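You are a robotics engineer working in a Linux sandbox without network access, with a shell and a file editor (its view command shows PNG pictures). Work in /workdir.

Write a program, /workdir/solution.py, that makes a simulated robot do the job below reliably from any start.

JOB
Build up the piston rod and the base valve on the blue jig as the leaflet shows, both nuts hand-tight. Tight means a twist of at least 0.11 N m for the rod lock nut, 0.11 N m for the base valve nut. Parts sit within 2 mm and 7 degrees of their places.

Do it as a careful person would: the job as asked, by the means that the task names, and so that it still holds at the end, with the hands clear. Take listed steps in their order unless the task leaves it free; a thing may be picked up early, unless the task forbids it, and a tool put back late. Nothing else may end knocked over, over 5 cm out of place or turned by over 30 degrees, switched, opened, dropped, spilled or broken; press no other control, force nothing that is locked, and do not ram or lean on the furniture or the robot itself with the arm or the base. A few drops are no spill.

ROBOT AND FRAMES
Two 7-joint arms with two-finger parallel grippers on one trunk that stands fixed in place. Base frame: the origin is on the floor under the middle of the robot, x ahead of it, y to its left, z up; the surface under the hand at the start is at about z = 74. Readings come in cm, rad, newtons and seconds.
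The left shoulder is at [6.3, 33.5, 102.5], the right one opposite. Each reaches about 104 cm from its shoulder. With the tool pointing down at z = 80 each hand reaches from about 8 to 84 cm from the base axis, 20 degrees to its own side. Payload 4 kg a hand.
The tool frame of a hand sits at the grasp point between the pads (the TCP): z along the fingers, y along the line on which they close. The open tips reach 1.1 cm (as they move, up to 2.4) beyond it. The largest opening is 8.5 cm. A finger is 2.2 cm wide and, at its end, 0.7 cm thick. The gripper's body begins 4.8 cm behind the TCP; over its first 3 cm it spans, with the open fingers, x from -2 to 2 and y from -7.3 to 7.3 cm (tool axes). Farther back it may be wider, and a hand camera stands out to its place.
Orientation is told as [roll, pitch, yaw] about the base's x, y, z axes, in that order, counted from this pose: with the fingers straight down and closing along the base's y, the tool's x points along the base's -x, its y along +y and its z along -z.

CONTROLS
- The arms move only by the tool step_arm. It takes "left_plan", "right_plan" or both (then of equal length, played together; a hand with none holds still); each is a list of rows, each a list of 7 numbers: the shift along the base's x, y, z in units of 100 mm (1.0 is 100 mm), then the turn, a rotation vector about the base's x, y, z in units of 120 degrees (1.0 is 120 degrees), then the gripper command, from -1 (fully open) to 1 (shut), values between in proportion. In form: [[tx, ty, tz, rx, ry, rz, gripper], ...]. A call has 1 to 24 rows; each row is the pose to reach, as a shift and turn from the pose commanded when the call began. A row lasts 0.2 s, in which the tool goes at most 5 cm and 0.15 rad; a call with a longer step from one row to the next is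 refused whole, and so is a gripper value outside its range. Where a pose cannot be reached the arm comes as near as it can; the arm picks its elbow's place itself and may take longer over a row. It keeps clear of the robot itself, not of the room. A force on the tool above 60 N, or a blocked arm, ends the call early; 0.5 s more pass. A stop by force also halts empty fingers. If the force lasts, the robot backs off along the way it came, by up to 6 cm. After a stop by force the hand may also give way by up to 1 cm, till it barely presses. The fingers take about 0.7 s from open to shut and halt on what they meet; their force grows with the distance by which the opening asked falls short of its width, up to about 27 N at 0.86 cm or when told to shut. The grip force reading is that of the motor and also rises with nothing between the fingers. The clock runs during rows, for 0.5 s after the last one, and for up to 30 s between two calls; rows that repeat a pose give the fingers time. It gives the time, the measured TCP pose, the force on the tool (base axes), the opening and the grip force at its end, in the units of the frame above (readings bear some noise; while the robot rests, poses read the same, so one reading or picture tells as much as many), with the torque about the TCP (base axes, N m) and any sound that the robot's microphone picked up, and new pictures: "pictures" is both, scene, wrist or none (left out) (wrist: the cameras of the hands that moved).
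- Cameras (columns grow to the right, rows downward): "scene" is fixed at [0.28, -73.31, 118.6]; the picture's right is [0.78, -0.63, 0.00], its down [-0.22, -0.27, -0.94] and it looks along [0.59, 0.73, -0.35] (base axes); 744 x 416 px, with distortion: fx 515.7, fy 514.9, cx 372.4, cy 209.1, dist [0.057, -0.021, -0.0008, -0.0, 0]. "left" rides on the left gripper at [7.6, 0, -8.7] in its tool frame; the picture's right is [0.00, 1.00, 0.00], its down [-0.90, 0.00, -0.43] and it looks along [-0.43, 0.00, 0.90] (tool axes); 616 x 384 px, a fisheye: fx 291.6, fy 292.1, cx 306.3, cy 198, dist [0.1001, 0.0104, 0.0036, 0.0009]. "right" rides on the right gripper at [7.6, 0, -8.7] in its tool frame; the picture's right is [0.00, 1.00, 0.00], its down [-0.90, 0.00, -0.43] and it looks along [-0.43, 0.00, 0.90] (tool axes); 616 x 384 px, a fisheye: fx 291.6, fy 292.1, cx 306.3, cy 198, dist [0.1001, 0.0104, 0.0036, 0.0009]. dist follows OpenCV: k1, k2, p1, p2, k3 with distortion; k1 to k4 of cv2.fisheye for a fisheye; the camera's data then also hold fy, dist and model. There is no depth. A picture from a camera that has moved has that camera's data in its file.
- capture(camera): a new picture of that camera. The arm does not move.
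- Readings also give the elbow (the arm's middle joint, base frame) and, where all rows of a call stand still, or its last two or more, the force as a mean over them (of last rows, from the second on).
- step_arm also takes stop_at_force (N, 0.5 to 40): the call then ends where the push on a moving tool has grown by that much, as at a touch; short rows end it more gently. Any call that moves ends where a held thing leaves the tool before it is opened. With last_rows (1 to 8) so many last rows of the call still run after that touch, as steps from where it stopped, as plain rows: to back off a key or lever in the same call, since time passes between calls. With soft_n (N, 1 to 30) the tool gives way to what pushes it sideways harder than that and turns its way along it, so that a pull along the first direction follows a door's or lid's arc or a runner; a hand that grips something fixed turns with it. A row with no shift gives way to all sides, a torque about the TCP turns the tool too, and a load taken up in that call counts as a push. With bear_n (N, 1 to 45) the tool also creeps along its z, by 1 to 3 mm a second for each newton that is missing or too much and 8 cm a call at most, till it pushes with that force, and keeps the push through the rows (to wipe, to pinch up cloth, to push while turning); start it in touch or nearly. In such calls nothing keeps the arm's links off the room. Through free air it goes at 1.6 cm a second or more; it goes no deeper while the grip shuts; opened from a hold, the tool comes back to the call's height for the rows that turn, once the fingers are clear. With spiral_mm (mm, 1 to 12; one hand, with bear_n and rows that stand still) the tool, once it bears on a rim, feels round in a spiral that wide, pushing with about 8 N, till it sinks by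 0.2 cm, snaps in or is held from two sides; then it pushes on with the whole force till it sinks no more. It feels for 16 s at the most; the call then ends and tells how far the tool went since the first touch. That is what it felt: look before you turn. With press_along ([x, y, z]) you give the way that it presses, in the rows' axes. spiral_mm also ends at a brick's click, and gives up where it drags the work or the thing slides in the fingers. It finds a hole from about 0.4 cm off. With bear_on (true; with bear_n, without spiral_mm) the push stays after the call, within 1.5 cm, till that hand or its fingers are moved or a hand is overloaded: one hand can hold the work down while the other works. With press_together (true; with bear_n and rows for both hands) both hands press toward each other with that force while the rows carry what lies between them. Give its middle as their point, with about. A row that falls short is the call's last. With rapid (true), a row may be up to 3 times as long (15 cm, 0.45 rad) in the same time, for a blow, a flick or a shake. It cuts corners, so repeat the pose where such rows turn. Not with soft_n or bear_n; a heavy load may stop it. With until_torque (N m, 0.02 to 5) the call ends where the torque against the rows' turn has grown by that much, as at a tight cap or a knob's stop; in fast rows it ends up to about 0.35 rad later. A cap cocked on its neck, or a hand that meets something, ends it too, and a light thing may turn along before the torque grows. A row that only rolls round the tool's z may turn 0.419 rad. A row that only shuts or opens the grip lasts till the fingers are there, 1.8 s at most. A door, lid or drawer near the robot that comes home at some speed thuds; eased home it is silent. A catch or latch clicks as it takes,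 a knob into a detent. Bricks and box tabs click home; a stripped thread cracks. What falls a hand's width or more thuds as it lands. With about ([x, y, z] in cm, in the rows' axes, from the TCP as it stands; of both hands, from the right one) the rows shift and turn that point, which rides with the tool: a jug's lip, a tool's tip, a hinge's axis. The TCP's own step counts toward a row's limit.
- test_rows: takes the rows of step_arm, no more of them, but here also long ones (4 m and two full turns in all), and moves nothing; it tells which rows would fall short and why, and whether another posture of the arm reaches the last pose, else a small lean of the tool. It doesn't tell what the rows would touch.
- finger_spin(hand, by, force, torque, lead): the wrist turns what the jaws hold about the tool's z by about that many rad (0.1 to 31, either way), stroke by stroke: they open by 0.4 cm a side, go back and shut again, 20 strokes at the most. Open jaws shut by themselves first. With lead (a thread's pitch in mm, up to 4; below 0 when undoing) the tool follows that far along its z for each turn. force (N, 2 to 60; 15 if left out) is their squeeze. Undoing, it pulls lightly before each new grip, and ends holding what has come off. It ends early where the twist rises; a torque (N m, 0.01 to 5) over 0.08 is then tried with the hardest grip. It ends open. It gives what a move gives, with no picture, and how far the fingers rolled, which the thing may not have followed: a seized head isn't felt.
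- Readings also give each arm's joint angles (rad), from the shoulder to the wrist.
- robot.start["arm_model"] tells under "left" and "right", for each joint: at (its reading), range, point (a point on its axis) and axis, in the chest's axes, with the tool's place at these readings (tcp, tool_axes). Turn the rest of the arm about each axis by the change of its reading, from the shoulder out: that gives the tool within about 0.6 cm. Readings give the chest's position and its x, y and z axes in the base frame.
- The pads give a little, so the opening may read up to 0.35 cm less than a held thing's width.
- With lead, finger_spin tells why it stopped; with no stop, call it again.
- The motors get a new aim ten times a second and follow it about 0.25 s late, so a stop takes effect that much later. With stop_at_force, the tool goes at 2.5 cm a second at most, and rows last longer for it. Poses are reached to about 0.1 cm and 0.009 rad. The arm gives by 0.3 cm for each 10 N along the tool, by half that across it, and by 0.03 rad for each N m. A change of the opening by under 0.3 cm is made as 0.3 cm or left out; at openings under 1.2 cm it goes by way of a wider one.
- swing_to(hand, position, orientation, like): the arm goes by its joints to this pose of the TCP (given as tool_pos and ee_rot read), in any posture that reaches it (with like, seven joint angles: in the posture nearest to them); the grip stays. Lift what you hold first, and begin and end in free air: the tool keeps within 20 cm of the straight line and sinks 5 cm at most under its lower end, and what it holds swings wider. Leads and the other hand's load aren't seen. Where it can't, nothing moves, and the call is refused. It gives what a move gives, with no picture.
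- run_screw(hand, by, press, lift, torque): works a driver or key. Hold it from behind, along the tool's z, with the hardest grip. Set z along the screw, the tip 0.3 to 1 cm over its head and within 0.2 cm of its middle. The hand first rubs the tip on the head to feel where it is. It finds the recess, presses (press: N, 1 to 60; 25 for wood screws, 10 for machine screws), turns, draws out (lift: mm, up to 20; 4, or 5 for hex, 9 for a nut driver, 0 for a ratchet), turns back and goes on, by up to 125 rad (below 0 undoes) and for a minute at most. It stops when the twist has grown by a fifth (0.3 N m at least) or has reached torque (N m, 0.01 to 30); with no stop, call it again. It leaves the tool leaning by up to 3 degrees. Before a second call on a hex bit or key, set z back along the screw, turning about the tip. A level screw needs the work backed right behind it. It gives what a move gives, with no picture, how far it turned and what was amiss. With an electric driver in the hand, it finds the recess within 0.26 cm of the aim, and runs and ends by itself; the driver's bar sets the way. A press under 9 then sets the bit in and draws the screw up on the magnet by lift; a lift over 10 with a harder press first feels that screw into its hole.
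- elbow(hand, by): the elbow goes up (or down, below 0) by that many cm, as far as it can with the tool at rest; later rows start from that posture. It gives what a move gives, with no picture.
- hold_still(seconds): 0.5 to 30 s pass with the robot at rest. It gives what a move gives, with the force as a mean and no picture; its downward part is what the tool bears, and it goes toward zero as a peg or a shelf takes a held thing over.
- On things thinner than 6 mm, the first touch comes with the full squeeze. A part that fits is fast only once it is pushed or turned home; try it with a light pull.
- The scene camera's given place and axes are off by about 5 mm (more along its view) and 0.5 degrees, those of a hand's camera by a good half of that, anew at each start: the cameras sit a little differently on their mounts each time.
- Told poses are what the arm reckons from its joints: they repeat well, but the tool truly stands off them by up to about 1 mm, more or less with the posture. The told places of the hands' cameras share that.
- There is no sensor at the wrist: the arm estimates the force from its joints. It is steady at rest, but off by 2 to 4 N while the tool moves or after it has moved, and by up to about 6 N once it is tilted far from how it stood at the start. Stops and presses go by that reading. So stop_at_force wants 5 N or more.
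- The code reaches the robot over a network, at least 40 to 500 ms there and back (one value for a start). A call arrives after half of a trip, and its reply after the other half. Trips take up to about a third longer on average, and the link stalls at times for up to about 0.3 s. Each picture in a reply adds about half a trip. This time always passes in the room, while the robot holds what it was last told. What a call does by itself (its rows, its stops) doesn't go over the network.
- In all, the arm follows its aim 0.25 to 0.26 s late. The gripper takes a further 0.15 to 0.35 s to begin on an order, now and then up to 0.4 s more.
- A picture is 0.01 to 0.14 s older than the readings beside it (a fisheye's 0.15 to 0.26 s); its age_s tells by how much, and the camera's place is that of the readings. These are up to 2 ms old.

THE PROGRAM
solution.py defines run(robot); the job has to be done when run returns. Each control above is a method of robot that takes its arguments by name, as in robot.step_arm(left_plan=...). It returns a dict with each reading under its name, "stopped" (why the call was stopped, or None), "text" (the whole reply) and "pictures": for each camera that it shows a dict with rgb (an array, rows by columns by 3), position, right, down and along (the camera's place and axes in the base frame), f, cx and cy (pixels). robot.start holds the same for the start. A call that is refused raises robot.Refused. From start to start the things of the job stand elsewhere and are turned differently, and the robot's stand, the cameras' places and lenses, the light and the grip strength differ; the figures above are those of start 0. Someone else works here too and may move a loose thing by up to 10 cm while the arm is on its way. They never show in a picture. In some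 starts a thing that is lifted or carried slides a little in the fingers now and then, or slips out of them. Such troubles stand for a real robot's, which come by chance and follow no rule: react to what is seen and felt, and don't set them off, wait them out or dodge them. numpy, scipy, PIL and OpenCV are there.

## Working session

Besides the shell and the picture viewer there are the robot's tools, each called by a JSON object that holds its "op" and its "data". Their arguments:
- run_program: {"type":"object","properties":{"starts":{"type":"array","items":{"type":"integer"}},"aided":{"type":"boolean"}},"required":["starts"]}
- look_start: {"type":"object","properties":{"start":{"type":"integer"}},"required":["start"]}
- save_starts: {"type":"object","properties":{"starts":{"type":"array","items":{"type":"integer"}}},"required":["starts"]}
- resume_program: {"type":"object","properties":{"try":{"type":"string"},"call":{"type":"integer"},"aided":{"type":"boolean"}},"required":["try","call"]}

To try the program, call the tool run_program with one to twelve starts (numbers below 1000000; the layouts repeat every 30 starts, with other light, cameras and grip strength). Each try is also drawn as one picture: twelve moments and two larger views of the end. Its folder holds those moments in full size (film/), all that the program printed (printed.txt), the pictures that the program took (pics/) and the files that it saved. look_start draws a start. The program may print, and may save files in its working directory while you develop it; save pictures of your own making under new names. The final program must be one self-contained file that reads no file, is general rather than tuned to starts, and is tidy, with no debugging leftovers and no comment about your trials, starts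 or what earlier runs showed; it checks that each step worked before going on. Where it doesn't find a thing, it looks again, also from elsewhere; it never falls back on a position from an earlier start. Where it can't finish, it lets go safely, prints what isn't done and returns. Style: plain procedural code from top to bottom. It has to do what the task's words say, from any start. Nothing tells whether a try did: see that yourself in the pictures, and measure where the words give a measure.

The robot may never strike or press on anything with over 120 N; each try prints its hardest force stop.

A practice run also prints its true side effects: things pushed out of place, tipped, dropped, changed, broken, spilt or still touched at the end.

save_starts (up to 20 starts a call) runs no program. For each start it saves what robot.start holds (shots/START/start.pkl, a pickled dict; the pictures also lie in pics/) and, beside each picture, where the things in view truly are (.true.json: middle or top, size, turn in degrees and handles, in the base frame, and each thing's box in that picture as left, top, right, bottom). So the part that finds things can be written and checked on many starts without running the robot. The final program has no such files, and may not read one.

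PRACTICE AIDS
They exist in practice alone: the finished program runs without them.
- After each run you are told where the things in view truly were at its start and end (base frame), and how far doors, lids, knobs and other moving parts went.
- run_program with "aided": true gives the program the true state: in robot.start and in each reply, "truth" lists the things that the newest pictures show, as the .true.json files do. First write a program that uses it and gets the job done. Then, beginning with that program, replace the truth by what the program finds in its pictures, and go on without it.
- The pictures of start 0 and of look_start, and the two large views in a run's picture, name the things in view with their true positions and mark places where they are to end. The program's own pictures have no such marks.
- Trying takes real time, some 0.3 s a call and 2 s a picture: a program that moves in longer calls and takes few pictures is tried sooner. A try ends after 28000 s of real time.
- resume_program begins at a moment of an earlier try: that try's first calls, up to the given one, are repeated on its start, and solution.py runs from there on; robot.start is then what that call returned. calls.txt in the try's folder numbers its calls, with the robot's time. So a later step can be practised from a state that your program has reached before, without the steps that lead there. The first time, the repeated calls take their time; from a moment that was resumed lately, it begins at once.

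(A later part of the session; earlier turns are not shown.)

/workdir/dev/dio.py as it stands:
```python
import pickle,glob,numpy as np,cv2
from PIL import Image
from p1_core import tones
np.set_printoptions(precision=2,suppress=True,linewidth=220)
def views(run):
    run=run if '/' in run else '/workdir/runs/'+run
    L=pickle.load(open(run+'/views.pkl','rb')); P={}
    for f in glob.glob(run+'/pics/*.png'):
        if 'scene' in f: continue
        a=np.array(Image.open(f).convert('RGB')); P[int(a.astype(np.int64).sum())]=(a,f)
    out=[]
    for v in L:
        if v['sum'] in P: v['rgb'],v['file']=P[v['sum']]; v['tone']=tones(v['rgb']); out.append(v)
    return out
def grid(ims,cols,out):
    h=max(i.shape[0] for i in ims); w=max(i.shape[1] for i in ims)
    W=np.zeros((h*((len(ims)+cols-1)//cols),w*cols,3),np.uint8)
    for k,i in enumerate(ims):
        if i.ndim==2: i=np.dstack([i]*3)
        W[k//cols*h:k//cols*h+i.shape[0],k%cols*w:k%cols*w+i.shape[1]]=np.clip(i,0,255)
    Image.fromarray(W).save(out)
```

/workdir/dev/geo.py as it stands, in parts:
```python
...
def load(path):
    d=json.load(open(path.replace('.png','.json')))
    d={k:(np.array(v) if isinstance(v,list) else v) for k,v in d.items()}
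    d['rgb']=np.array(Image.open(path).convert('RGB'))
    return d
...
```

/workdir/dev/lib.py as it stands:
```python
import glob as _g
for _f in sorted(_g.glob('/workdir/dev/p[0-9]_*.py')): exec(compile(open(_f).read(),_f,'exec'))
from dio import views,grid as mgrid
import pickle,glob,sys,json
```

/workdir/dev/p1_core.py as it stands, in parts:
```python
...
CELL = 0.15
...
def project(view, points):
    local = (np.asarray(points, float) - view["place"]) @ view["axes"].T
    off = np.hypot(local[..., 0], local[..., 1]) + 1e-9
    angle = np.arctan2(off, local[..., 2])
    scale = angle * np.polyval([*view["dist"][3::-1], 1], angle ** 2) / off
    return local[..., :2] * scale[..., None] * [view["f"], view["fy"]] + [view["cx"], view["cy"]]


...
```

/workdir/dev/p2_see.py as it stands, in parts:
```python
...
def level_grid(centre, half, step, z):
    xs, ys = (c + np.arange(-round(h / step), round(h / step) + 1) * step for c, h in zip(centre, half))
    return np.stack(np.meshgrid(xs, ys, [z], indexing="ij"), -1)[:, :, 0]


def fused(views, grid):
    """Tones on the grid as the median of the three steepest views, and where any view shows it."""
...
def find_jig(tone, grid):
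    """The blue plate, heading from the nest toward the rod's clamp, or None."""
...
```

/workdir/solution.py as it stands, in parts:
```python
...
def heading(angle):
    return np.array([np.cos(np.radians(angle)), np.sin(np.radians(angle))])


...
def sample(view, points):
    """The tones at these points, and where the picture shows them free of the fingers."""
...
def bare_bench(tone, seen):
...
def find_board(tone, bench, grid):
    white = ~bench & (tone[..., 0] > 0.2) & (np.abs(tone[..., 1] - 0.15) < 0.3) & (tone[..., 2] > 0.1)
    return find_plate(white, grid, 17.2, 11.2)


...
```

```bash
cd /workdir/dev; cat base.py; echo ------; cat e2.py; echo -----; cat e3.py; echo ----; cat t2.py | head -80; ls ../runs/018_start60 ../runs/018_start60/pics | head -30
```

```text
import numpy as np, cv2, pickle, types
from scipy.spatial.transform import Rotation as Rot
S=types.SimpleNamespace()
def frame(a,t): return Rot.from_euler('ZY',[a,-t],degrees=True).as_matrix()@np.diag([1.,-1,-1])
def init(robot,az=None):
    S.r=robot; S.last=robot.start; S.az=az or {'left':-180.,'right':180.}
    S.g={h:float(np.clip(1-robot.start[h+'_gripper_width']/4.27,-1,1)) if robot.start[h+'_finger_force']<5 else 1. for h in S.az}; S.log=[]
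def tool(h): return Rot.from_euler('xyz',S.last[h+'_ee_rot']).as_matrix()@np.diag([-1.,1,-1])
def pose(h):
    R=tool(h); a=np.degrees(np.arctan2(R[0,1],-R[1,1])); a=S.az[h]+(a-S.az[h]+180)%360-180
    return np.array([*S.last[h+'_tool_pos'],a,np.degrees(np.arctan2(R[2,0],-R[2,2]))])
def rows_to(h,poses):
    p=np.array(S.last[h+'_tool_pos']); R=tool(h)
    return [[*map(float,(q[:3]-p)/10),*map(float,Rot.from_matrix(frame(*q[3:])@R.T).as_rotvec()/np.radians(120)),S.g[h]] for q in poses]
def note(r,tag=''):
    S.last=r; S.log.append({k:(v if k!='pictures' else {c:{a:b for a,b in p.items() if a!='rgb'} for c,p in v.items()}) for k,v in r.items()})
    if r['stopped']: print('STOP',tag,r['stopped'])
    return r
def go(h,*targets,step=4.5,w=None,hold=0,**kw):
    if w is not None: S.g[h]=float(np.clip(1-w/4.27,-1,1))
    path=[]; q=pose(h)
    for T in targets:
        T=np.array(T,float); d=T-q
        n=max(1,int(np.ceil(max(np.linalg.norm(d[:3])/step,np.hypot(*d[3:])/7.5))))
        path+=[q+d*k/n for k in range(1,n+1)]; q=T
    path+=[q]*hold
    while path:
        part,path=path[:22],path[22:]
        r=S.r.step_arm(**{h+'_plan':rows_to(h,part)},**(kw if not path else {k:v for k,v in kw.items() if k!='pictures'}))
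        S.az[h]=part[-1][3]; note(r)
        e=pose(h)-part[-1]
        if r['stopped'] or np.abs(e[:3]).max()>.5 or np.abs(e[3:]).max()>2:
            print('short',h,part[-1].round(2),e.round(2)); break
    return r
def show(h,tag=''):
    r=S.last; print(tag,h,'t',r['clock'],pose(h).round(2),'F',r[h+'_ft_force'],'T',r[h+'_wrist_torque'],'w',r[h+'_gripper_width'],r[h+'_finger_force'],'q',r[h+'_joint angles'],[l for l in r['text'].split('\n') if not l.startswith(('left_','right_','chest','clock'))])
def save(): pickle.dump(S.log,open('log.pkl','wb'))
def tipz(w): return 1.1-4.4+np.sqrt(5.749**2-(w/2-0.57)**2)
def at(p,a,t,w): return np.r_[np.array(p,float)-frame(a,t)@[-1.1 if t>10 else 0,0,tipz(w)],a,t]
def settle(h,q):
    for k in range(3):
        if np.abs(pose(h)[:3]-q[:3]).max()<.035: break
        go(h,q)
def show(h,tag=''):
    r=S.last; print(tag,h[0],r['clock'],pose(h).round(2),'F',r[h+'_ft_force'],'T',r[h+'_wrist_torque'],'w',r[h+'_gripper_width'],r[h+'_finger_force'],[l for l in r['text'].split('\n') if not l.startswith(('left_','right_','chest','clock','left joints','right joints','stopped in'))])
def pick(h,xy,z,w,a,t=38):
    q=at([*xy,z],a,t,w); cur=pose(h)
    go(h,[*cur[:2],max(cur[2],100),*cur[3:]],[*q[:2],100,a,t],q+[0,0,5,0,0],w=w+1.6,hold=1,pictures='wrist')
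    go(h,q+[0,0,.5,0,0],step=1.5); go(h,q,step=.2); settle(h,q)
    go(h,q,w=max(0,w-1),hold=1); show(h,'grip')
    go(h,q+[0,0,2,0,0],step=.5,hold=2,pictures='wrist')
    go(h,[*q[:2],102,a,t])
def put(h,xy,tip,zrel,lift,w,a,t=38):
    q=at([*xy,tip+lift+.4],a,t,w)
    go(h,[*q[:2],102,a,t],q,step=3); settle(h,q)
    go(h,q,hold=1,pictures='wrist')
    go(h,q-[0,0,min(1.4,tip+.4-zrel),0,0],step=.1,stop_at_force=7); show(h,'entered')
    if S.last['stopped']:
        go(h,q,pictures='wrist'); raise SystemExit
    q=at([*xy,zrel+lift],a,t,w)
    for k in range(3):
        go(h,q,step=.4,stop_at_force=10); show(h,'down')
        if not S.last['stopped']: break
    q=pose(h)
    go(h,q,w=w+1.2,hold=2)
    go(h,q-np.r_[5*np.cos(np.radians(a)),5*np.sin(np.radians(a)),-1,0,0],step=1.5,pictures='wrist')
    print([(t['name'],t['centre'],t['tilt']) for t in S.last['truth'] if np.hypot(t['centre'][0]-xy[0],t['centre'][1]-xy[1])<2][-2:])
def park(h):
    s=1 if h=='left' else -1; cur=pose(h)
    go(h,[*cur[:2],max(cur[2],102),*cur[3:]],[36,s*42,104,-s*45,10])
np.set_printoptions(suppress=True,linewidth=200)
def posture(h,q):
    s=1 if h=='left' else -1; R=frame(*q[3:]); w=np.array(q[:3])-31*R[:,2]-[6,33*s,102.5]
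    d=np.linalg.norm(w); phi=np.arctan2(w[1],w[0]); U,F=42.1,31.4
    q4=np.arccos(np.clip((d*d-U*U-F*F)/(2*U*F),-1,1)); q2=np.arccos(w[2]/d)-np.arctan2(F*np.sin(q4),U+F*np.cos(q4))
    M=Rot.from_euler('ZY',[phi,q2+q4]).as_matrix().T@R@np.diag([-1.,-1,1])
    a,b,c=Rot.from_matrix(M).as_euler('ZYZ'); wrap=lambda x:(x+np.pi)%(2*np.pi)-np.pi
    if abs(a)>np.pi/2: a,b,c=wrap(a+np.pi),-b,wrap(c+np.pi)
    return [float(v) for v in (-s*phi,q2,0,q4,s*a,b,s*c)]
def swing(h,q):
    t=S.last['clock']; like=posture(h,q)
    r=note(S.r.swing_to(hand=h,position=[float(v) for v in q[:3]],orientation=[float(v) for v in Rot.from_matrix(frame(*q[3:])@np.diag([-1.,1,-1])).as_euler('xyz')],like=like))
    S.az[h]=q[3]; print('swing',round(r['clock']-t,1),np.round(like,2),r[h+'_joint angles'],(pose(h)-q).round(2))
------
from lib import *
import time
for r in sys.argv[1:]:
    V=views(r)[:12]; t0=time.time()
    g=level_grid((62,0),(42,70),CELL,74.6); tone,seen=fused(V,g); bench=bare_bench(tone,seen)
    S=small_things(tone,bench,g); print(r,len(S),find_jig(tone,g),find_board(tone,bench,g),np.array(find_leaflet(bench,g)),time.time()-t0)
    T={t['name']:t for v in V for t in v['truth']}
    for s in sorted(S,key=lambda s:s['looks'][0]):
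        n=[(k,np.round(s['xy']-t['centre'][:2],1)) for k,t in T.items() if np.linalg.norm(s['xy']-t['centre'][:2])<1.5]
        print('  ',s['xy'],s['looks'],n)
-----
from lib import *
ims=[]
for r in (71,72,62,66):
    V=views(f'018_start{r}')[:12]
    g=level_grid((62,0),(42,70),CELL,74.6); tone,seen=fused(V,g); bench=bare_bench(tone,seen)
    S=small_things(tone,seen,bench,g)
    im=np.dstack([128+tone[...,0]*150+tone[...,2]*90,128+tone[...,2]*90,128+tone[...,1]*150+tone[...,2]*90]); im[bench]*=.6; im[~seen]=0
    im=np.ascontiguousarray(np.clip(im,0,255).astype(np.uint8))
    for s in S: cv2.circle(im,(int((s['xy'][1]+70)/CELL),int((s['xy'][0]-20)/CELL)),22,(255,255,0))
    ims.append(im[::-1,::-1])
mgrid(ims,2,'/tmp/a.png')
----
from ba import *
MO={'left':np.r_[-0.062,-0.042,-0.056,np.radians([-0.219,0.021,0.047])],'right':np.r_[-0.141,-0.063,-0.093,np.radians([-0.245,-0.052,-0.108])]}
def L(run,n): return fix(load(f'../runs/{run}_start0/pics/{n}.png'),MO[n[4:]],'cam')
def tile(c,P,half=1.5,lab=''):
    im,_,_=patch(c,P,half,2*half/299); im=np.ascontiguousarray(np.clip(im[::-1,::-1]*1.4,0,255).astype(np.uint8))[:300,:300]
    im=np.ascontiguousarray(im)
    for k in np.arange(-half,half,.1):
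        j=int((k+half)/(2*half)*299); n=8 if abs(round(k*10))%5==0 else 3; im[150-n:150,j]=(255,255,0); im[j,150-n:150]=(255,255,0)
    cv2.putText(im,lab,(3,14),0,.45,(255,255,255)); return im
def side(c,p,z0,w=1.5):
    n=c['position']-[p[0],p[1],0]; n[2]=0; n/=np.linalg.norm(n); t=np.array([-n[1],n[0],0])
    res=2*w/299; Z,T=np.meshgrid(z0+np.arange(600)[::-1]*res,np.arange(300)*res-w,indexing='ij')
    P=np.array([p[0],p[1],0])+T[...,None]*t; P[...,2]=Z
    uv=project(c,P).astype(np.float32); im=np.clip(cv2.remap(c['rgb'],uv[...,0],uv[...,1],cv2.INTER_CUBIC)*1.4,0,255).astype(np.uint8)
    for z in np.arange(np.ceil(z0),z0+4*w,.5):
        j=599-int((z-z0)/res); im[j,:20]=255; im[j,145:155]=255; cv2.putText(im,str(z),(22,j+4),0,.4,(255,255,0))
    return im
if __name__=='__main__':
    a=L('005','034_right'); b=L('005','031_right')
    tip=tri([a,b],[(156+302/2,147/2),(156+300/2,457/2)]); print('bolt tip',tip)
    a2=L('005','037_right'); b2=L('004','038_right')
    nest=tri([a2,b2],[(156+383/2,158/2),(935-616,984-768)]); print('nest',nest)
    a3=L('005','041_right'); b3=L('004','019_right'); 
    nut=tri([a3,b3],[(156+280/2,(721-520)/2),(97,597-384)]); print('nut',nut)
    a4=L('004','067_left'); b4=L('004','063_left')
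    ln=tri([a4,b4],[(289,841-768),(1533-1232,623-384)]); print('lock',ln)
    a5=L('004','052_left'); b5=L('004','044_left')
    cs=tri([a5,b5],[(1376-1232,74),(314,226)]); print('cone',cs)
    T=[tile(a,[*tip[:2],74.7],lab='bolt'),tile(a2,nest,2,'nest'),tile(a3,nut,lab='nut'),tile(a4,ln,lab='lock'),tile(a5,cs,lab='cone'),tile(L('005','042_right'),[65.6,-28.8,76.4],lab='stop'),
       tile(L('005','043_right'),[65.3,-23.2,76.1],lab='small'),tile(L('005','043_right'),[70.8,-22.9,76.1],lab='large'),tile(a,[55.2,-15.2,75],lab='sleeve'),tile(L('004','008_right'),[45.9,-27.7,75.5],2,'piston'),tile(L('004','008_right'),[43.4,-32.6,75.1],2,'body'),tile(L('004','067_left'),[74.1,19.4,74.8],lab='collar'),
       tile(L('004','067_left'),[70.5,10.7,76.6],2,'foam'),tile(L('004','059_left'),[56.3,27.4,75],2.5,'cap'),tile(L('004','059_left'),[47.4,29.1,74.9],2,'seal'),tile(L('004','052_left'),[49.7,15.7,76],2.5,'bush'),tile(L('004','048_left'),[48.7,0,75],lab='bumper'),tile(L('004','023_right'),[73.3,-8.8,76.6],lab='spring')]
    Image.fromarray(np.vstack([np.hstack(T[i:i+6]) for i in (0,6,12)])).save('/tmp/a.png')
    Image.fromarray(np.hstack([side(b,tip,73.3),side(L('004','015_right'),nest,73.3),side(b3,nut,73.3),side(b4,ln,73.3),side(L('004','048_left'),cs,73.3),side(L('004','015_right'),[64.9,-17.6],73.3)])).save('/tmp/b.png')
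../runs/018_start60:
calls.txt
film
film.png
pics
printed.txt
solution.py
views.pkl

../runs/018_start60/pics:
000_left.json
000_left.png
000_right.json
000_right.png
000_scene.json
000_scene.png
006_left.json
006_left.png
009_left.json
009_left.png
011_left.json
011_left.png
014_left.json
014_left.png
017_left.json
017_left.png
019_left.json
019_left.png
024_right.json
024_right.png
```

View /workdir/start0/pics/000_scene.png

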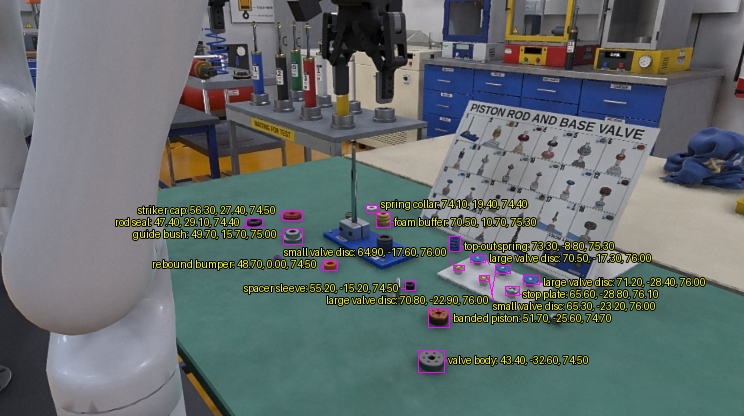

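```bash
cd /workdir/dev; cat > e4.py <<'E'
from lib import *
ims=[]
for r in sys.argv[1:]:
    V=views(f'018_start{r}')
    for v in V:
        if v['tag'][0]=='hover':
            _,xy,z=v['tag']
            g=level_grid(xy,(3,3),.04,z+.7); px=project(v,g).astype(np.float32)
            im=cv2.remap(v['rgb'],px[...,0],px[...,1],cv2.INTER_CUBIC)
            ims.append(im[::-1,::-1])
mgrid(ims,10,'/tmp/a.png')
E
python e4.py 60 62 68
```

```text
(no output)
```

View /tmp/a.png

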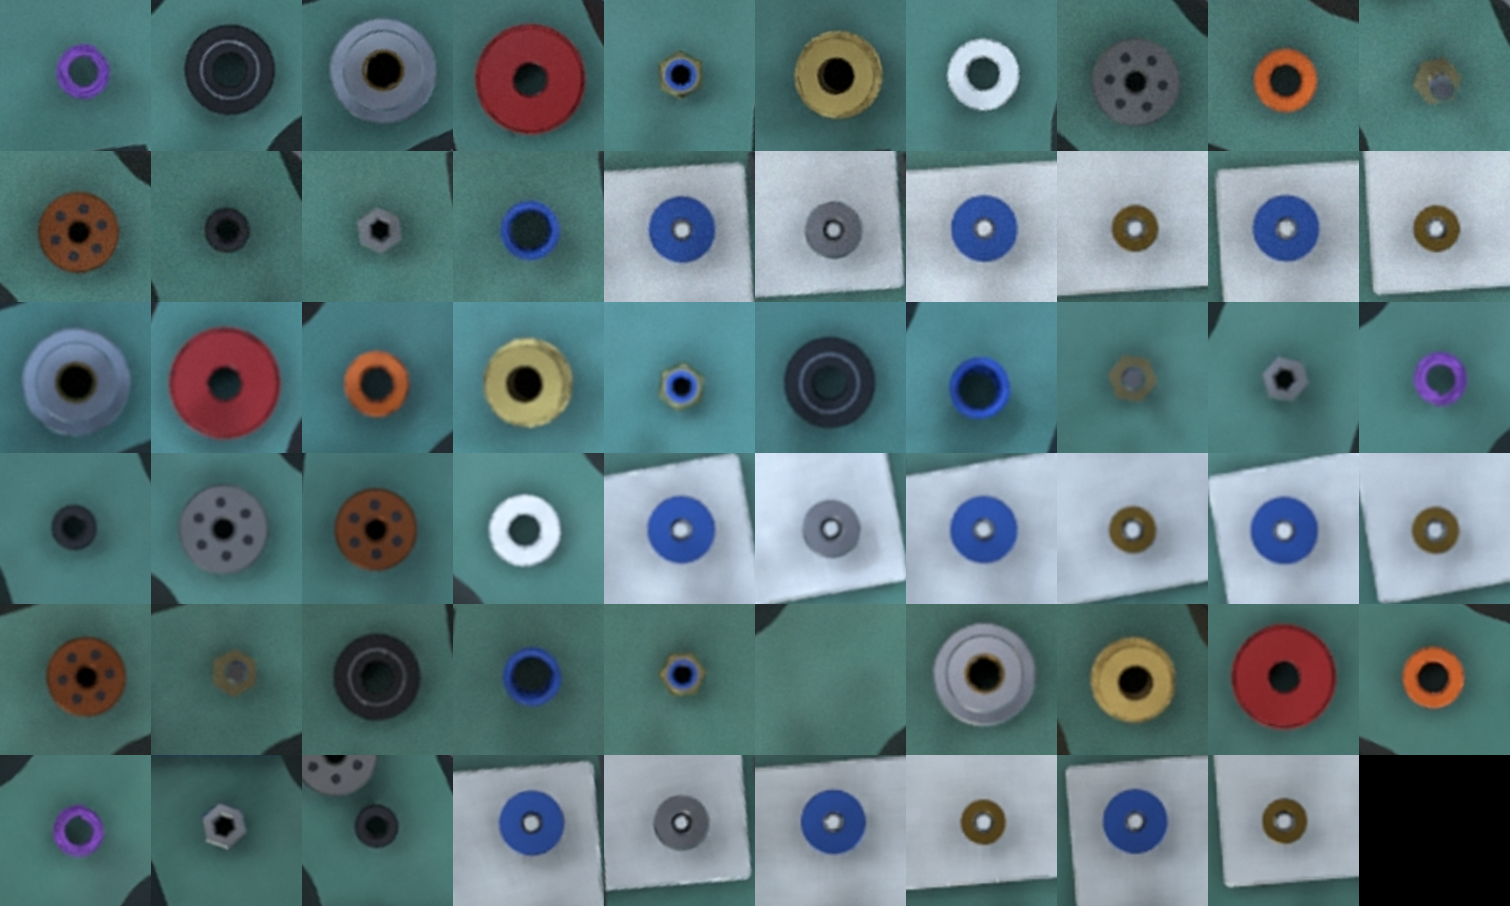

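```bash
cd /workdir/dev; cat > e5.py <<'E'
from lib import *
ims=[]
for r in (60,61,62,63,65,66,67,68,69,70,71,72):
    V=views(f'018_start{r}')[:12]
    g=level_grid((62,0),(42,70),CELL,74.6); tone,seen=fused(V,g)
    T={t['name']:t for v in V for t in v['truth']}
    blue = (tone[..., 1] > 0.5) & (tone[..., 0] < 0.2)
    lab,n=ndimage.label(ndimage.binary_opening(blue,iterations=2)); sz=np.bincount(lab.ravel()); sz[0]=0
    i,j=np.argwhere(lab==sz.argmax()).mean(0).astype(int)
    im=np.dstack([128+tone[...,0]*150+tone[...,2]*90,128+tone[...,2]*90,128+tone[...,1]*150+tone[...,2]*90])
    s=np.s_[i-60:i+60,j-100:j+100]
    ims+=[im[s][::-1,::-1],blue[s][::-1,::-1]*255]
    print(r,find_jig(tone,g),cv2.minAreaRect(g[lab==sz.argmax()][:,:2].astype(np.float32)))
mgrid(ims,6,'/tmp/a.png')
E
python e5.py
```

```text
60 (array([60.12,  3.23]), 90.0) ((60.125, 3.2250003814697266), (19.950000762939453, 9.14999771118164), 90.0)
61 (array([ 64.62, -11.77]), 90.0) ((64.625, -11.774999618530273), (19.950000762939453, 9.14999771118164), 90.0)
62 (array([65.3, -6.9]), 90.0) ((65.29999542236328, -6.90000057220459), (20.09999656677246, 9.000001907348633), 90.0)
63 (array([60.05, -7.05]), 90.0) ((60.05000305175781, -7.050000190734863), (20.100000381469727, 9.000003814697266), 90.0)
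65 (array([60.05, -7.2 ]), 90.0) ((60.05000305175781, -7.200000762939453), (19.5, 9.000003814697266), 90.0)
66 (array([65. , -2.1]), 90.0) ((65.0, -2.1000003814697266), (20.099998474121094, 9.0), 90.0)
67 (array([59.9,  3.3]), 90.0) ((59.900001525878906, 3.3000001907348633), (19.5, 9.0), 90.0)
68 (array([60.05, -6.83]), 90.0) ((60.05000305175781, -6.825000762939453), (20.25, 9.000003814697266), 90.0)
69 (array([64.69, -1.71]), 91.43207442760468) ((64.69409942626953, -1.7138957977294922), (8.884722709655762, 19.82380485534668), 1.4320744276046753)
70 (array([64.96,  2.88]), 90.62276208400726) ((64.95806121826172, 2.8837814331054688), (9.268475532531738, 19.958602905273438), 0.6227620840072632)
71 None ((69.875, -0.375), (13.350000381469727, 9.149993896484375), 90.0)
72 (array([59.9 ,  3.38]), 90.0) ((59.900001525878906, 3.375), (20.25, 9.0), 90.0)
```

View /tmp/a.png

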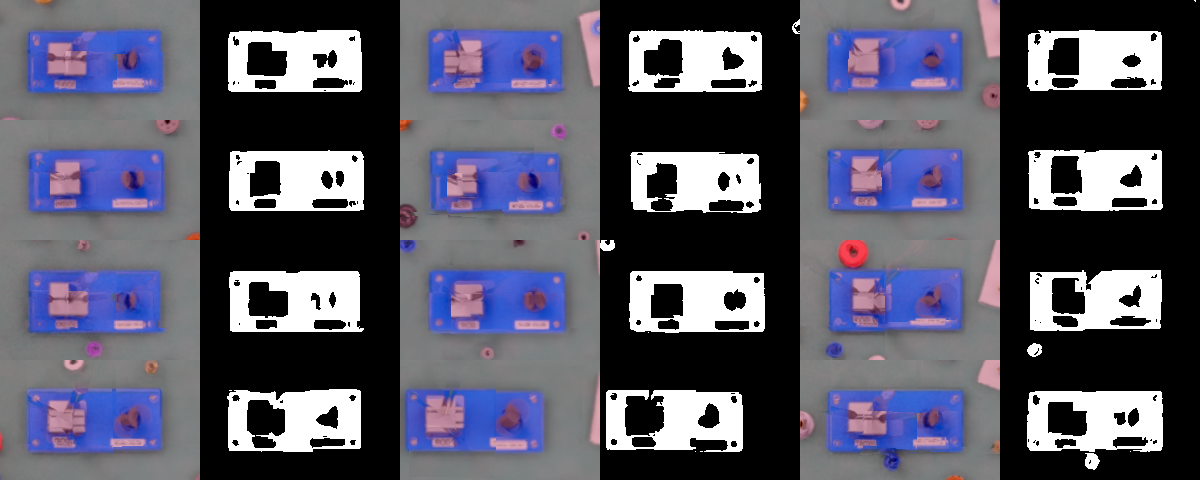

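```bash
cd /workdir/dev; ls ../shots | tr '\n' ' '; ls ../shots/3 ../shots/3/pics; cat geo.py | head -40; python - <<'E'
import json,glob
f=sorted(glob.glob('/workdir/shots/3/pics/*scene*true.json'))[0]
print(open(f).read()[:600])
E
```

```text
0 1 10 11 12 13 14 15 16 17 18 19 2 20 21 22 23 24 25 26 27 28 29 3 4 5 6 7 8 9 ../shots/3:
pics
start.pkl

../shots/3/pics:
000_left.json
000_left.png
000_left.true.json
000_right.json
000_right.png
000_right.true.json
000_scene.json
000_scene.png
000_scene.true.json
import numpy as np, cv2, json, pickle
from PIL import Image
def load(path):
    d=json.load(open(path.replace('.png','.json')))
    d={k:(np.array(v) if isinstance(v,list) else v) for k,v in d.items()}
    d['rgb']=np.array(Image.open(path).convert('RGB'))
    return d
def axes(c): return np.array([c['right'],c['down'],c['along']],float)
def project(c,P):
    P=np.asarray(P,float); q=(P-c['position'])@axes(c).T
    d=c['dist']
    if c['model']=='fisheye':
        r=np.hypot(q[...,0],q[...,1])+1e-12; t=np.arctan2(r,q[...,2]); t2=t*t
        s=t*(1+t2*(d[0]+t2*(d[1]+t2*(d[2]+t2*d[3]))))/r
        x=q[...,0]*s; y=q[...,1]*s
    else:
        a=q[...,0]/q[...,2]; b=q[...,1]/q[...,2]; r2=a*a+b*b
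        k=1+r2*(d[0]+r2*(d[1]+r2*d[4]))
        x=a*k+2*d[2]*a*b+d[3]*(r2+2*a*a); y=b*k+d[2]*(r2+2*b*b)+2*d[3]*a*b
    return np.stack([c['f']*x+c['cx'],c['fy']*y+c['cy']],-1)
def ray(c,uv):
    uv=np.asarray(uv,float); x=(uv[...,0]-c['cx'])/c['f']; y=(uv[...,1]-c['cy'])/c['fy']; d=c['dist']
    if c['model']=='fisheye':
        r=np.hypot(x,y)+1e-12; t=r.copy()
        for _ in range(12):
            t2=t*t; t=r/(1+t2*(d[0]+t2*(d[1]+t2*(d[2]+t2*d[3]))))
        v=np.stack([np.sin(t)*x/r,np.sin(t)*y/r,np.cos(t)],-1)
    else:
        a,b=x.copy(),y.copy()
        for _ in range(12):
            r2=a*a+b*b; k=1+r2*(d[0]+r2*(d[1]+r2*d[4]))
            a=(x-2*d[2]*a*b-d[3]*(r2+2*a*a))/k; b=(y-d[2]*(r2+2*b*b)-2*d[3]*a*b)/k
        v=np.stack([a,b,np.ones_like(a)],-1); v/=np.linalg.norm(v,axis=-1,keepdims=True)
    return v@axes(c)
def onz(c,uv,z):
    v=ray(c,uv); return c['position']+v*((z-c['position'][2])/v[...,2])[...,None]
def ortho(c,x0,x1,y0,y1,z,res):
    xs=np.arange(x1,x0,-res); ys=np.arange(y1,y0,-res)
    X,Y=np.meshgrid(xs,ys,indexing='ij')
    uv=project(c,np.stack([X,Y,np.full_like(X,z)],-1)).astype(np.float32)
{"time_s": 0.0, "things": [{"name": "foam buffer", "centre": [85.7, 29.5, 75.3], "size": [3.4, 3.4, 2.6], "yaw": -110.0, "tilt": 0, "foot_top_z": [74.0, 76.6], "box": [383, 226, 394, 236]}, {"name": "striker cap", "centre": [71.4, 14.8, 74.5], "size": [4.4, 4.4, 1.0], "yaw": 173.0, "tilt": 0, "foot_top_z": [74.0, 75.0], "box": [368, 247, 379, 254]}, {"name": "rod seal", "centre": [48.1, -7.6, 74.4], "size": [3.6, 3.6, 0.9], "yaw": 124.0, "tilt": 0, "foot_top_z": [74.0, 74.9], "box": [321, 283, 337, 291]}, {"name": "guide bush", "centre": [32.5, 3.0, 75.0], "size": [4.2, 4.2, 2.0], "yaw": -125.
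```

```bash
cd /workdir/dev; cat > e6.py <<'E'
import geo,json,numpy as np,cv2,pickle
from scipy import ndimage as ndi
from dio import grid
out={};ims=[]
for n in range(30):
    c=geo.load(f'../shots/{n}/pics/000_scene.png'); T=json.load(open(f'../shots/{n}/pics/000_scene.true.json'))['things']
    best=[]
    rgb=c['rgb'].astype(float); blue=((rgb[...,2]>1.5*rgb[...,1])&(rgb[...,2]>2*rgb[...,0])&(rgb[...,2]>50)).astype(np.float32)
    for x in np.arange(50,81,1.):
        for y in np.arange(-25,26,1.):
            P=np.array([[x+a,y+b,75.2] for a in (-3.5,-2,0,2,3.5) for b in (-9,-8,-2,0,8,9)]); Q=np.array([[x+a,y+b,75.2] for a,b in [(-8,-8),(-8,0),(-8,8),(7,-8),(7,0),(7,8),(0,-14),(0,13)]])
            f=lambda P:cv2.remap(blue,*geo.project(c,P).astype(np.float32).T[:,None],cv2.INTER_LINEAR).mean()
            best.append((f(P)-f(Q),x,y))
    b=np.array(sorted(best)[-6:]).mean(0); x,y=b[1:]
    sp=lambda y,z:np.sqrt((x-6)**2+(33-abs(y))**2+(z+31-102.5)**2)
    print(n,b.round(1),'rod span %.1f nest span %.1f'%(sp(y+4.5,97),sp(y-5.5,84)))
    out[n]=(x,y,T)
pickle.dump(out,open('lay.pkl','wb'))
E
python e6.py
```

```text
0 [ 0.7 59.3  2.8] rod span 64.4 nest span 62.6
1 [  0.6  63.5 -10.5] rod span 68.5 nest span 61.2
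2 [ 0.8 64.7 -7.3] rod span 70.7 nest span 63.3
3 [ 0.8 58.7 -8. ] rod span 65.5 nest span 57.5
4 [ 0.8 58.  15.5] rod span 59.4 nest span 58.2
5 [ 0.8 59.3 -6.5] rod span 66.8 nest span 58.7
6 [ 0.5 63.7 -1.3] rod span 69.8 nest span 64.5
7 [ 0.7 60.5  3.2] rod span 65.3 nest span 63.8
8 [ 0.7 60.7 -7.3] rod span 67.4 nest span 59.6
9 [ 0.5 63.5 -3.2] rod span 70.4 nest span 63.7
10 [ 0.7 64.5  0.2] rod span 69.8 nest span 65.9
11 [ 0.7 70.5  2. ] rod span 74.2 nest span 72.0
12 [ 0.8 58.5  0. ] rod span 65.0 nest span 60.6
13 [ 0.7 59.5  3. ] rod span 64.5 nest span 62.8
14 [ 0.8 65.5 -8.7] rod span 70.9 nest span 63.6
15 [  0.5  64.  -15.5] rod span 67.1 nest span 60.5
16 [  0.7  63.8 -12.8] rod span 67.8 nest span 61.0
17 [ 0.7 60.2  3.7] rod span 64.8 nest span 63.7
18 [ 0.7 65.7 -4.3] rod span 72.7 nest span 65.2
19 [ 0.7 57.5  3. ] rod span 62.9 nest span 61.1
20 [ 0.6 59.7  3.5] rod span 64.5 nest span 63.2
21 [  0.8  59.5 -12. ] rod span 64.5 nest span 57.1
22 [ 0.6 64.5  0. ] rod span 69.9 nest span 65.8
23 [ 0.7 59.3 -1.5] rod span 66.3 nest span 60.6
24 [ 0.5 64.3  5.7] rod span 67.6 nest span 68.1
25 [ 0.8 59.2  3.2] rod span 64.2 nest span 62.6
26 [ 0.7 56.2 -1.2] rod span 63.6 nest span 58.0
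27 [  0.8  64.7 -10.7] rod span 69.4 nest span 62.3
28 [ 0.7 58.3 10.8] rod span 60.8 nest span 60.5
29 [ 0.7 60.5 -8.3] rod span 66.9 nest span 59.1
```

```bash
cd /workdir/dev
cat > e7.py <<'E'
from lib import *
for r in (60,61,62,63,65,66,67,68,69,70,71,72):
    V=views(f'018_start{r}')
    g=level_grid((62,0),(42,70),CELL,74.6); tone,seen=fused(V[:12],g); bench=bare_bench(tone,seen)
    b=find_board(tone,bench,g); o=g[...,:2]-b[0]; ins=(abs(o@heading(b[1]))<8)&(abs(o@heading(b[1]+90))<5)
    t=tone[ins]; w=t[t[:,2]>np.percentile(t[:,2],35)]
    H=[]
    for v in V:
        if v['tag'][0]=='hover' and v['tag'][2]>75:
            gg=level_grid(v['tag'][1],(2.2,2.2),.15,75); tt,_=sample(v,gg); rr=np.linalg.norm(gg[...,:2]-v['tag'][1],axis=-1)
            H.append(np.median(tt[(rr>1.8)&(rr<2.2)],0))
    print(r,np.median(w,0),w.std(0),np.mean(H,0) if H else '',np.std(H,0) if H else '')
E
python e7.py; sed -n '/^def run/,$p' ../runs/015_start0/solution.py; cat ../runs/015_start0/printed.txt | cut -c1-400
```

```text
60 [0.36 0.08 0.39] [0.01 0.02 0.05] [0.34 0.08 0.35] [0.   0.   0.03]
61 [0.35 0.09 0.39] [0.   0.01 0.04] [0.33 0.09 0.31] [0.   0.   0.03]
62 [0.36 0.08 0.37] [0.02 0.02 0.04] [0.35 0.08 0.32] [0.   0.   0.03]
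63 [0.35 0.09 0.37] [0.01 0.02 0.04] [0.34 0.09 0.34] [0.   0.   0.03]
65 [0.35 0.08 0.36] [0.01 0.01 0.04] [0.34 0.08 0.33] [0.01 0.   0.03]
66 [0.36 0.08 0.35] [0.01 0.01 0.04] [0.34 0.08 0.31] [0.   0.   0.03]
67 [0.35 0.08 0.35] [0.01 0.01 0.05] [0.34 0.09 0.32] [0.   0.   0.04]
68 [0.35 0.09 0.37] [0.01 0.01 0.04] [0.34 0.09 0.31] [0.   0.   0.05]
69 [0.35 0.09 0.37] [0.02 0.01 0.03] [0.34 0.09 0.34] [0.   0.   0.03]
70 [0.35 0.09 0.38] [0.02 0.02 0.04] [0.34 0.09 0.3 ] [0.   0.   0.04]
71 [0.36 0.08 0.38] [0.01 0.01 0.04]  
72 [0.35 0.08 0.35] [0.02 0.01 0.02] [0.33 0.08 0.33] [0.01 0.   0.02]
def run(robot):
    init(robot,{'left':-45,'right':0}); h='right'
    q=pose(h); q[:2]=60.04,-2.47; q[4]=0; z=q[2]; a=0
    def turn(a1,z1,st,**kw):
        p=pose(h); n=int(np.ceil(abs(a1-p[3])/st))
        rows=rows_to(h,[np.r_[q[:2],p[2]+(z1-p[2])*k/n,p[3]+(a1-p[3])*k/n,0] for k in range(0,n+1)])
        r=robot.step_arm(right_plan=rows,**kw); S.az[h]=(a1+p[3])/2; note(r); S.az[h]=pose(h)[3]
    for k in range(16):
        S.g[h]=1.; a1=-130
        z-=.125*(pose(h)[3]-a1)/360
        turn(a1,z,22,until_torque=.2); show(h,'turn')
        if S.last['stopped']: break
        S.g[h]=1-2.7/4.27; turn(50,z,22)
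    a=pose(h)[3]; z=pose(h)[2]
    for k in range(2):
        go(h,pose(h),hold=3); show(h,'rest')
        S.g[h]=1-2.7/4.27; turn(a,z,22); go(h,pose(h),hold=3); show(h,'open')
        S.g[h]=1.; turn(a,z,22); show(h,'shut')
        turn(a-40,z,2,until_torque=.25); show(h,'again')
    S.g[h]=1-2.7/4.27; turn(a,z,22)
    a=a-60*round((a+20)/60); turn(a,z,22); show(h,'pre')
    r=note(robot.finger_spin(hand=h,by=1.0,lead=1.25,torque=.2)); show(h,'spin')
    r=note(robot.finger_spin(hand=h,by=1.0,lead=1.25,torque=.2,force=60)); show(h,'spin')
    go(h,pose(h)+[0,0,4,0,0],w=4,pictures='both')
    save()
STOP  stopped in row 5 (right hand): the torque grew by the amount asked; the commanded pose is now the measured one
turn r 945.6 [ 60.02  -2.52  84.26 -73.89   0.11] F [-0.7, -0.7, 0.6] T [0.08, -0.38, -0.02] w 1.68 26.8 []
rest r 947.2 [ 60.02  -2.53  84.26 -73.89   0.  ] F [-1.2, -0.1, 0.2] T [0.12, -0.34, -0.01] w 1.68 27.3 []
open r 950.2 [ 60.04  -2.51  84.27 -73.89   0.29] F [-0.9, 0.4, 0.7] T [0.12, -0.29, 0.09] w 2.71 0.1 []
shut r 951.9 [ 60.05  -2.45  84.3  -74.     0.17] F [-0.7, -1.6, 0.7] T [0.04, -0.41, 0.01] w 1.68 26.7 []
again r 957.0 [  60.02   -2.48   84.26 -113.71   -0.4 ] F [-0.7, -0.6, 2.5] T [0.13, -0.29, -0.04] w 1.68 26.7 []
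rest r 958.7 [  60.02   -2.48   84.26 -113.71   -0.4 ] F [-0.7, -0.7, 2.4] T [0.13, -0.29, -0.04] w 1.68 27.4 []
open r 961.9 [ 60.05  -2.45  84.19 -74.    -0.11] F [-0.1, -0.5, 0.3] T [0.23, -0.14, -0.06] w 2.71 0.0 []
shut r 964.4 [ 60.03  -2.44  84.3  -74.    -0.11] F [-0.1, -0.5, 0.3] T [0.24, -0.15, -0.05] w 1.92 27.2 []
again r 969.5 [  60.04   -2.49   84.28 -113.71    0.11] F [-0.4, 0.3, -0.6] T [0.1, -0.23, 0.02] w 1.92 26.8 []
pre r 973.0 [ 60.02  -2.52  84.34 -13.61  -0.29] F [0.8, 0.3, 1.7] T [0.11, 0.04, -0.09] w 2.71 0.1 []
spin r 979.6 [ 60.02  -2.51  84.22 -70.91  -0.34] F [-1.3, -0.5, -0.3] T [0.16, -0.34, -0.06] w 2.92 0.0 ['fingers rolled: 0.995', 'strokes: 1']
spin r 986.3 [  60.03   -2.48   84.18 -128.2    -0.  ] F [-0.8, -0.3, -0.8] T [0.15, -0.19, -0.03] w 2.92 0.1 ['fingers rolled: 0.995', 'strokes: 1']
```

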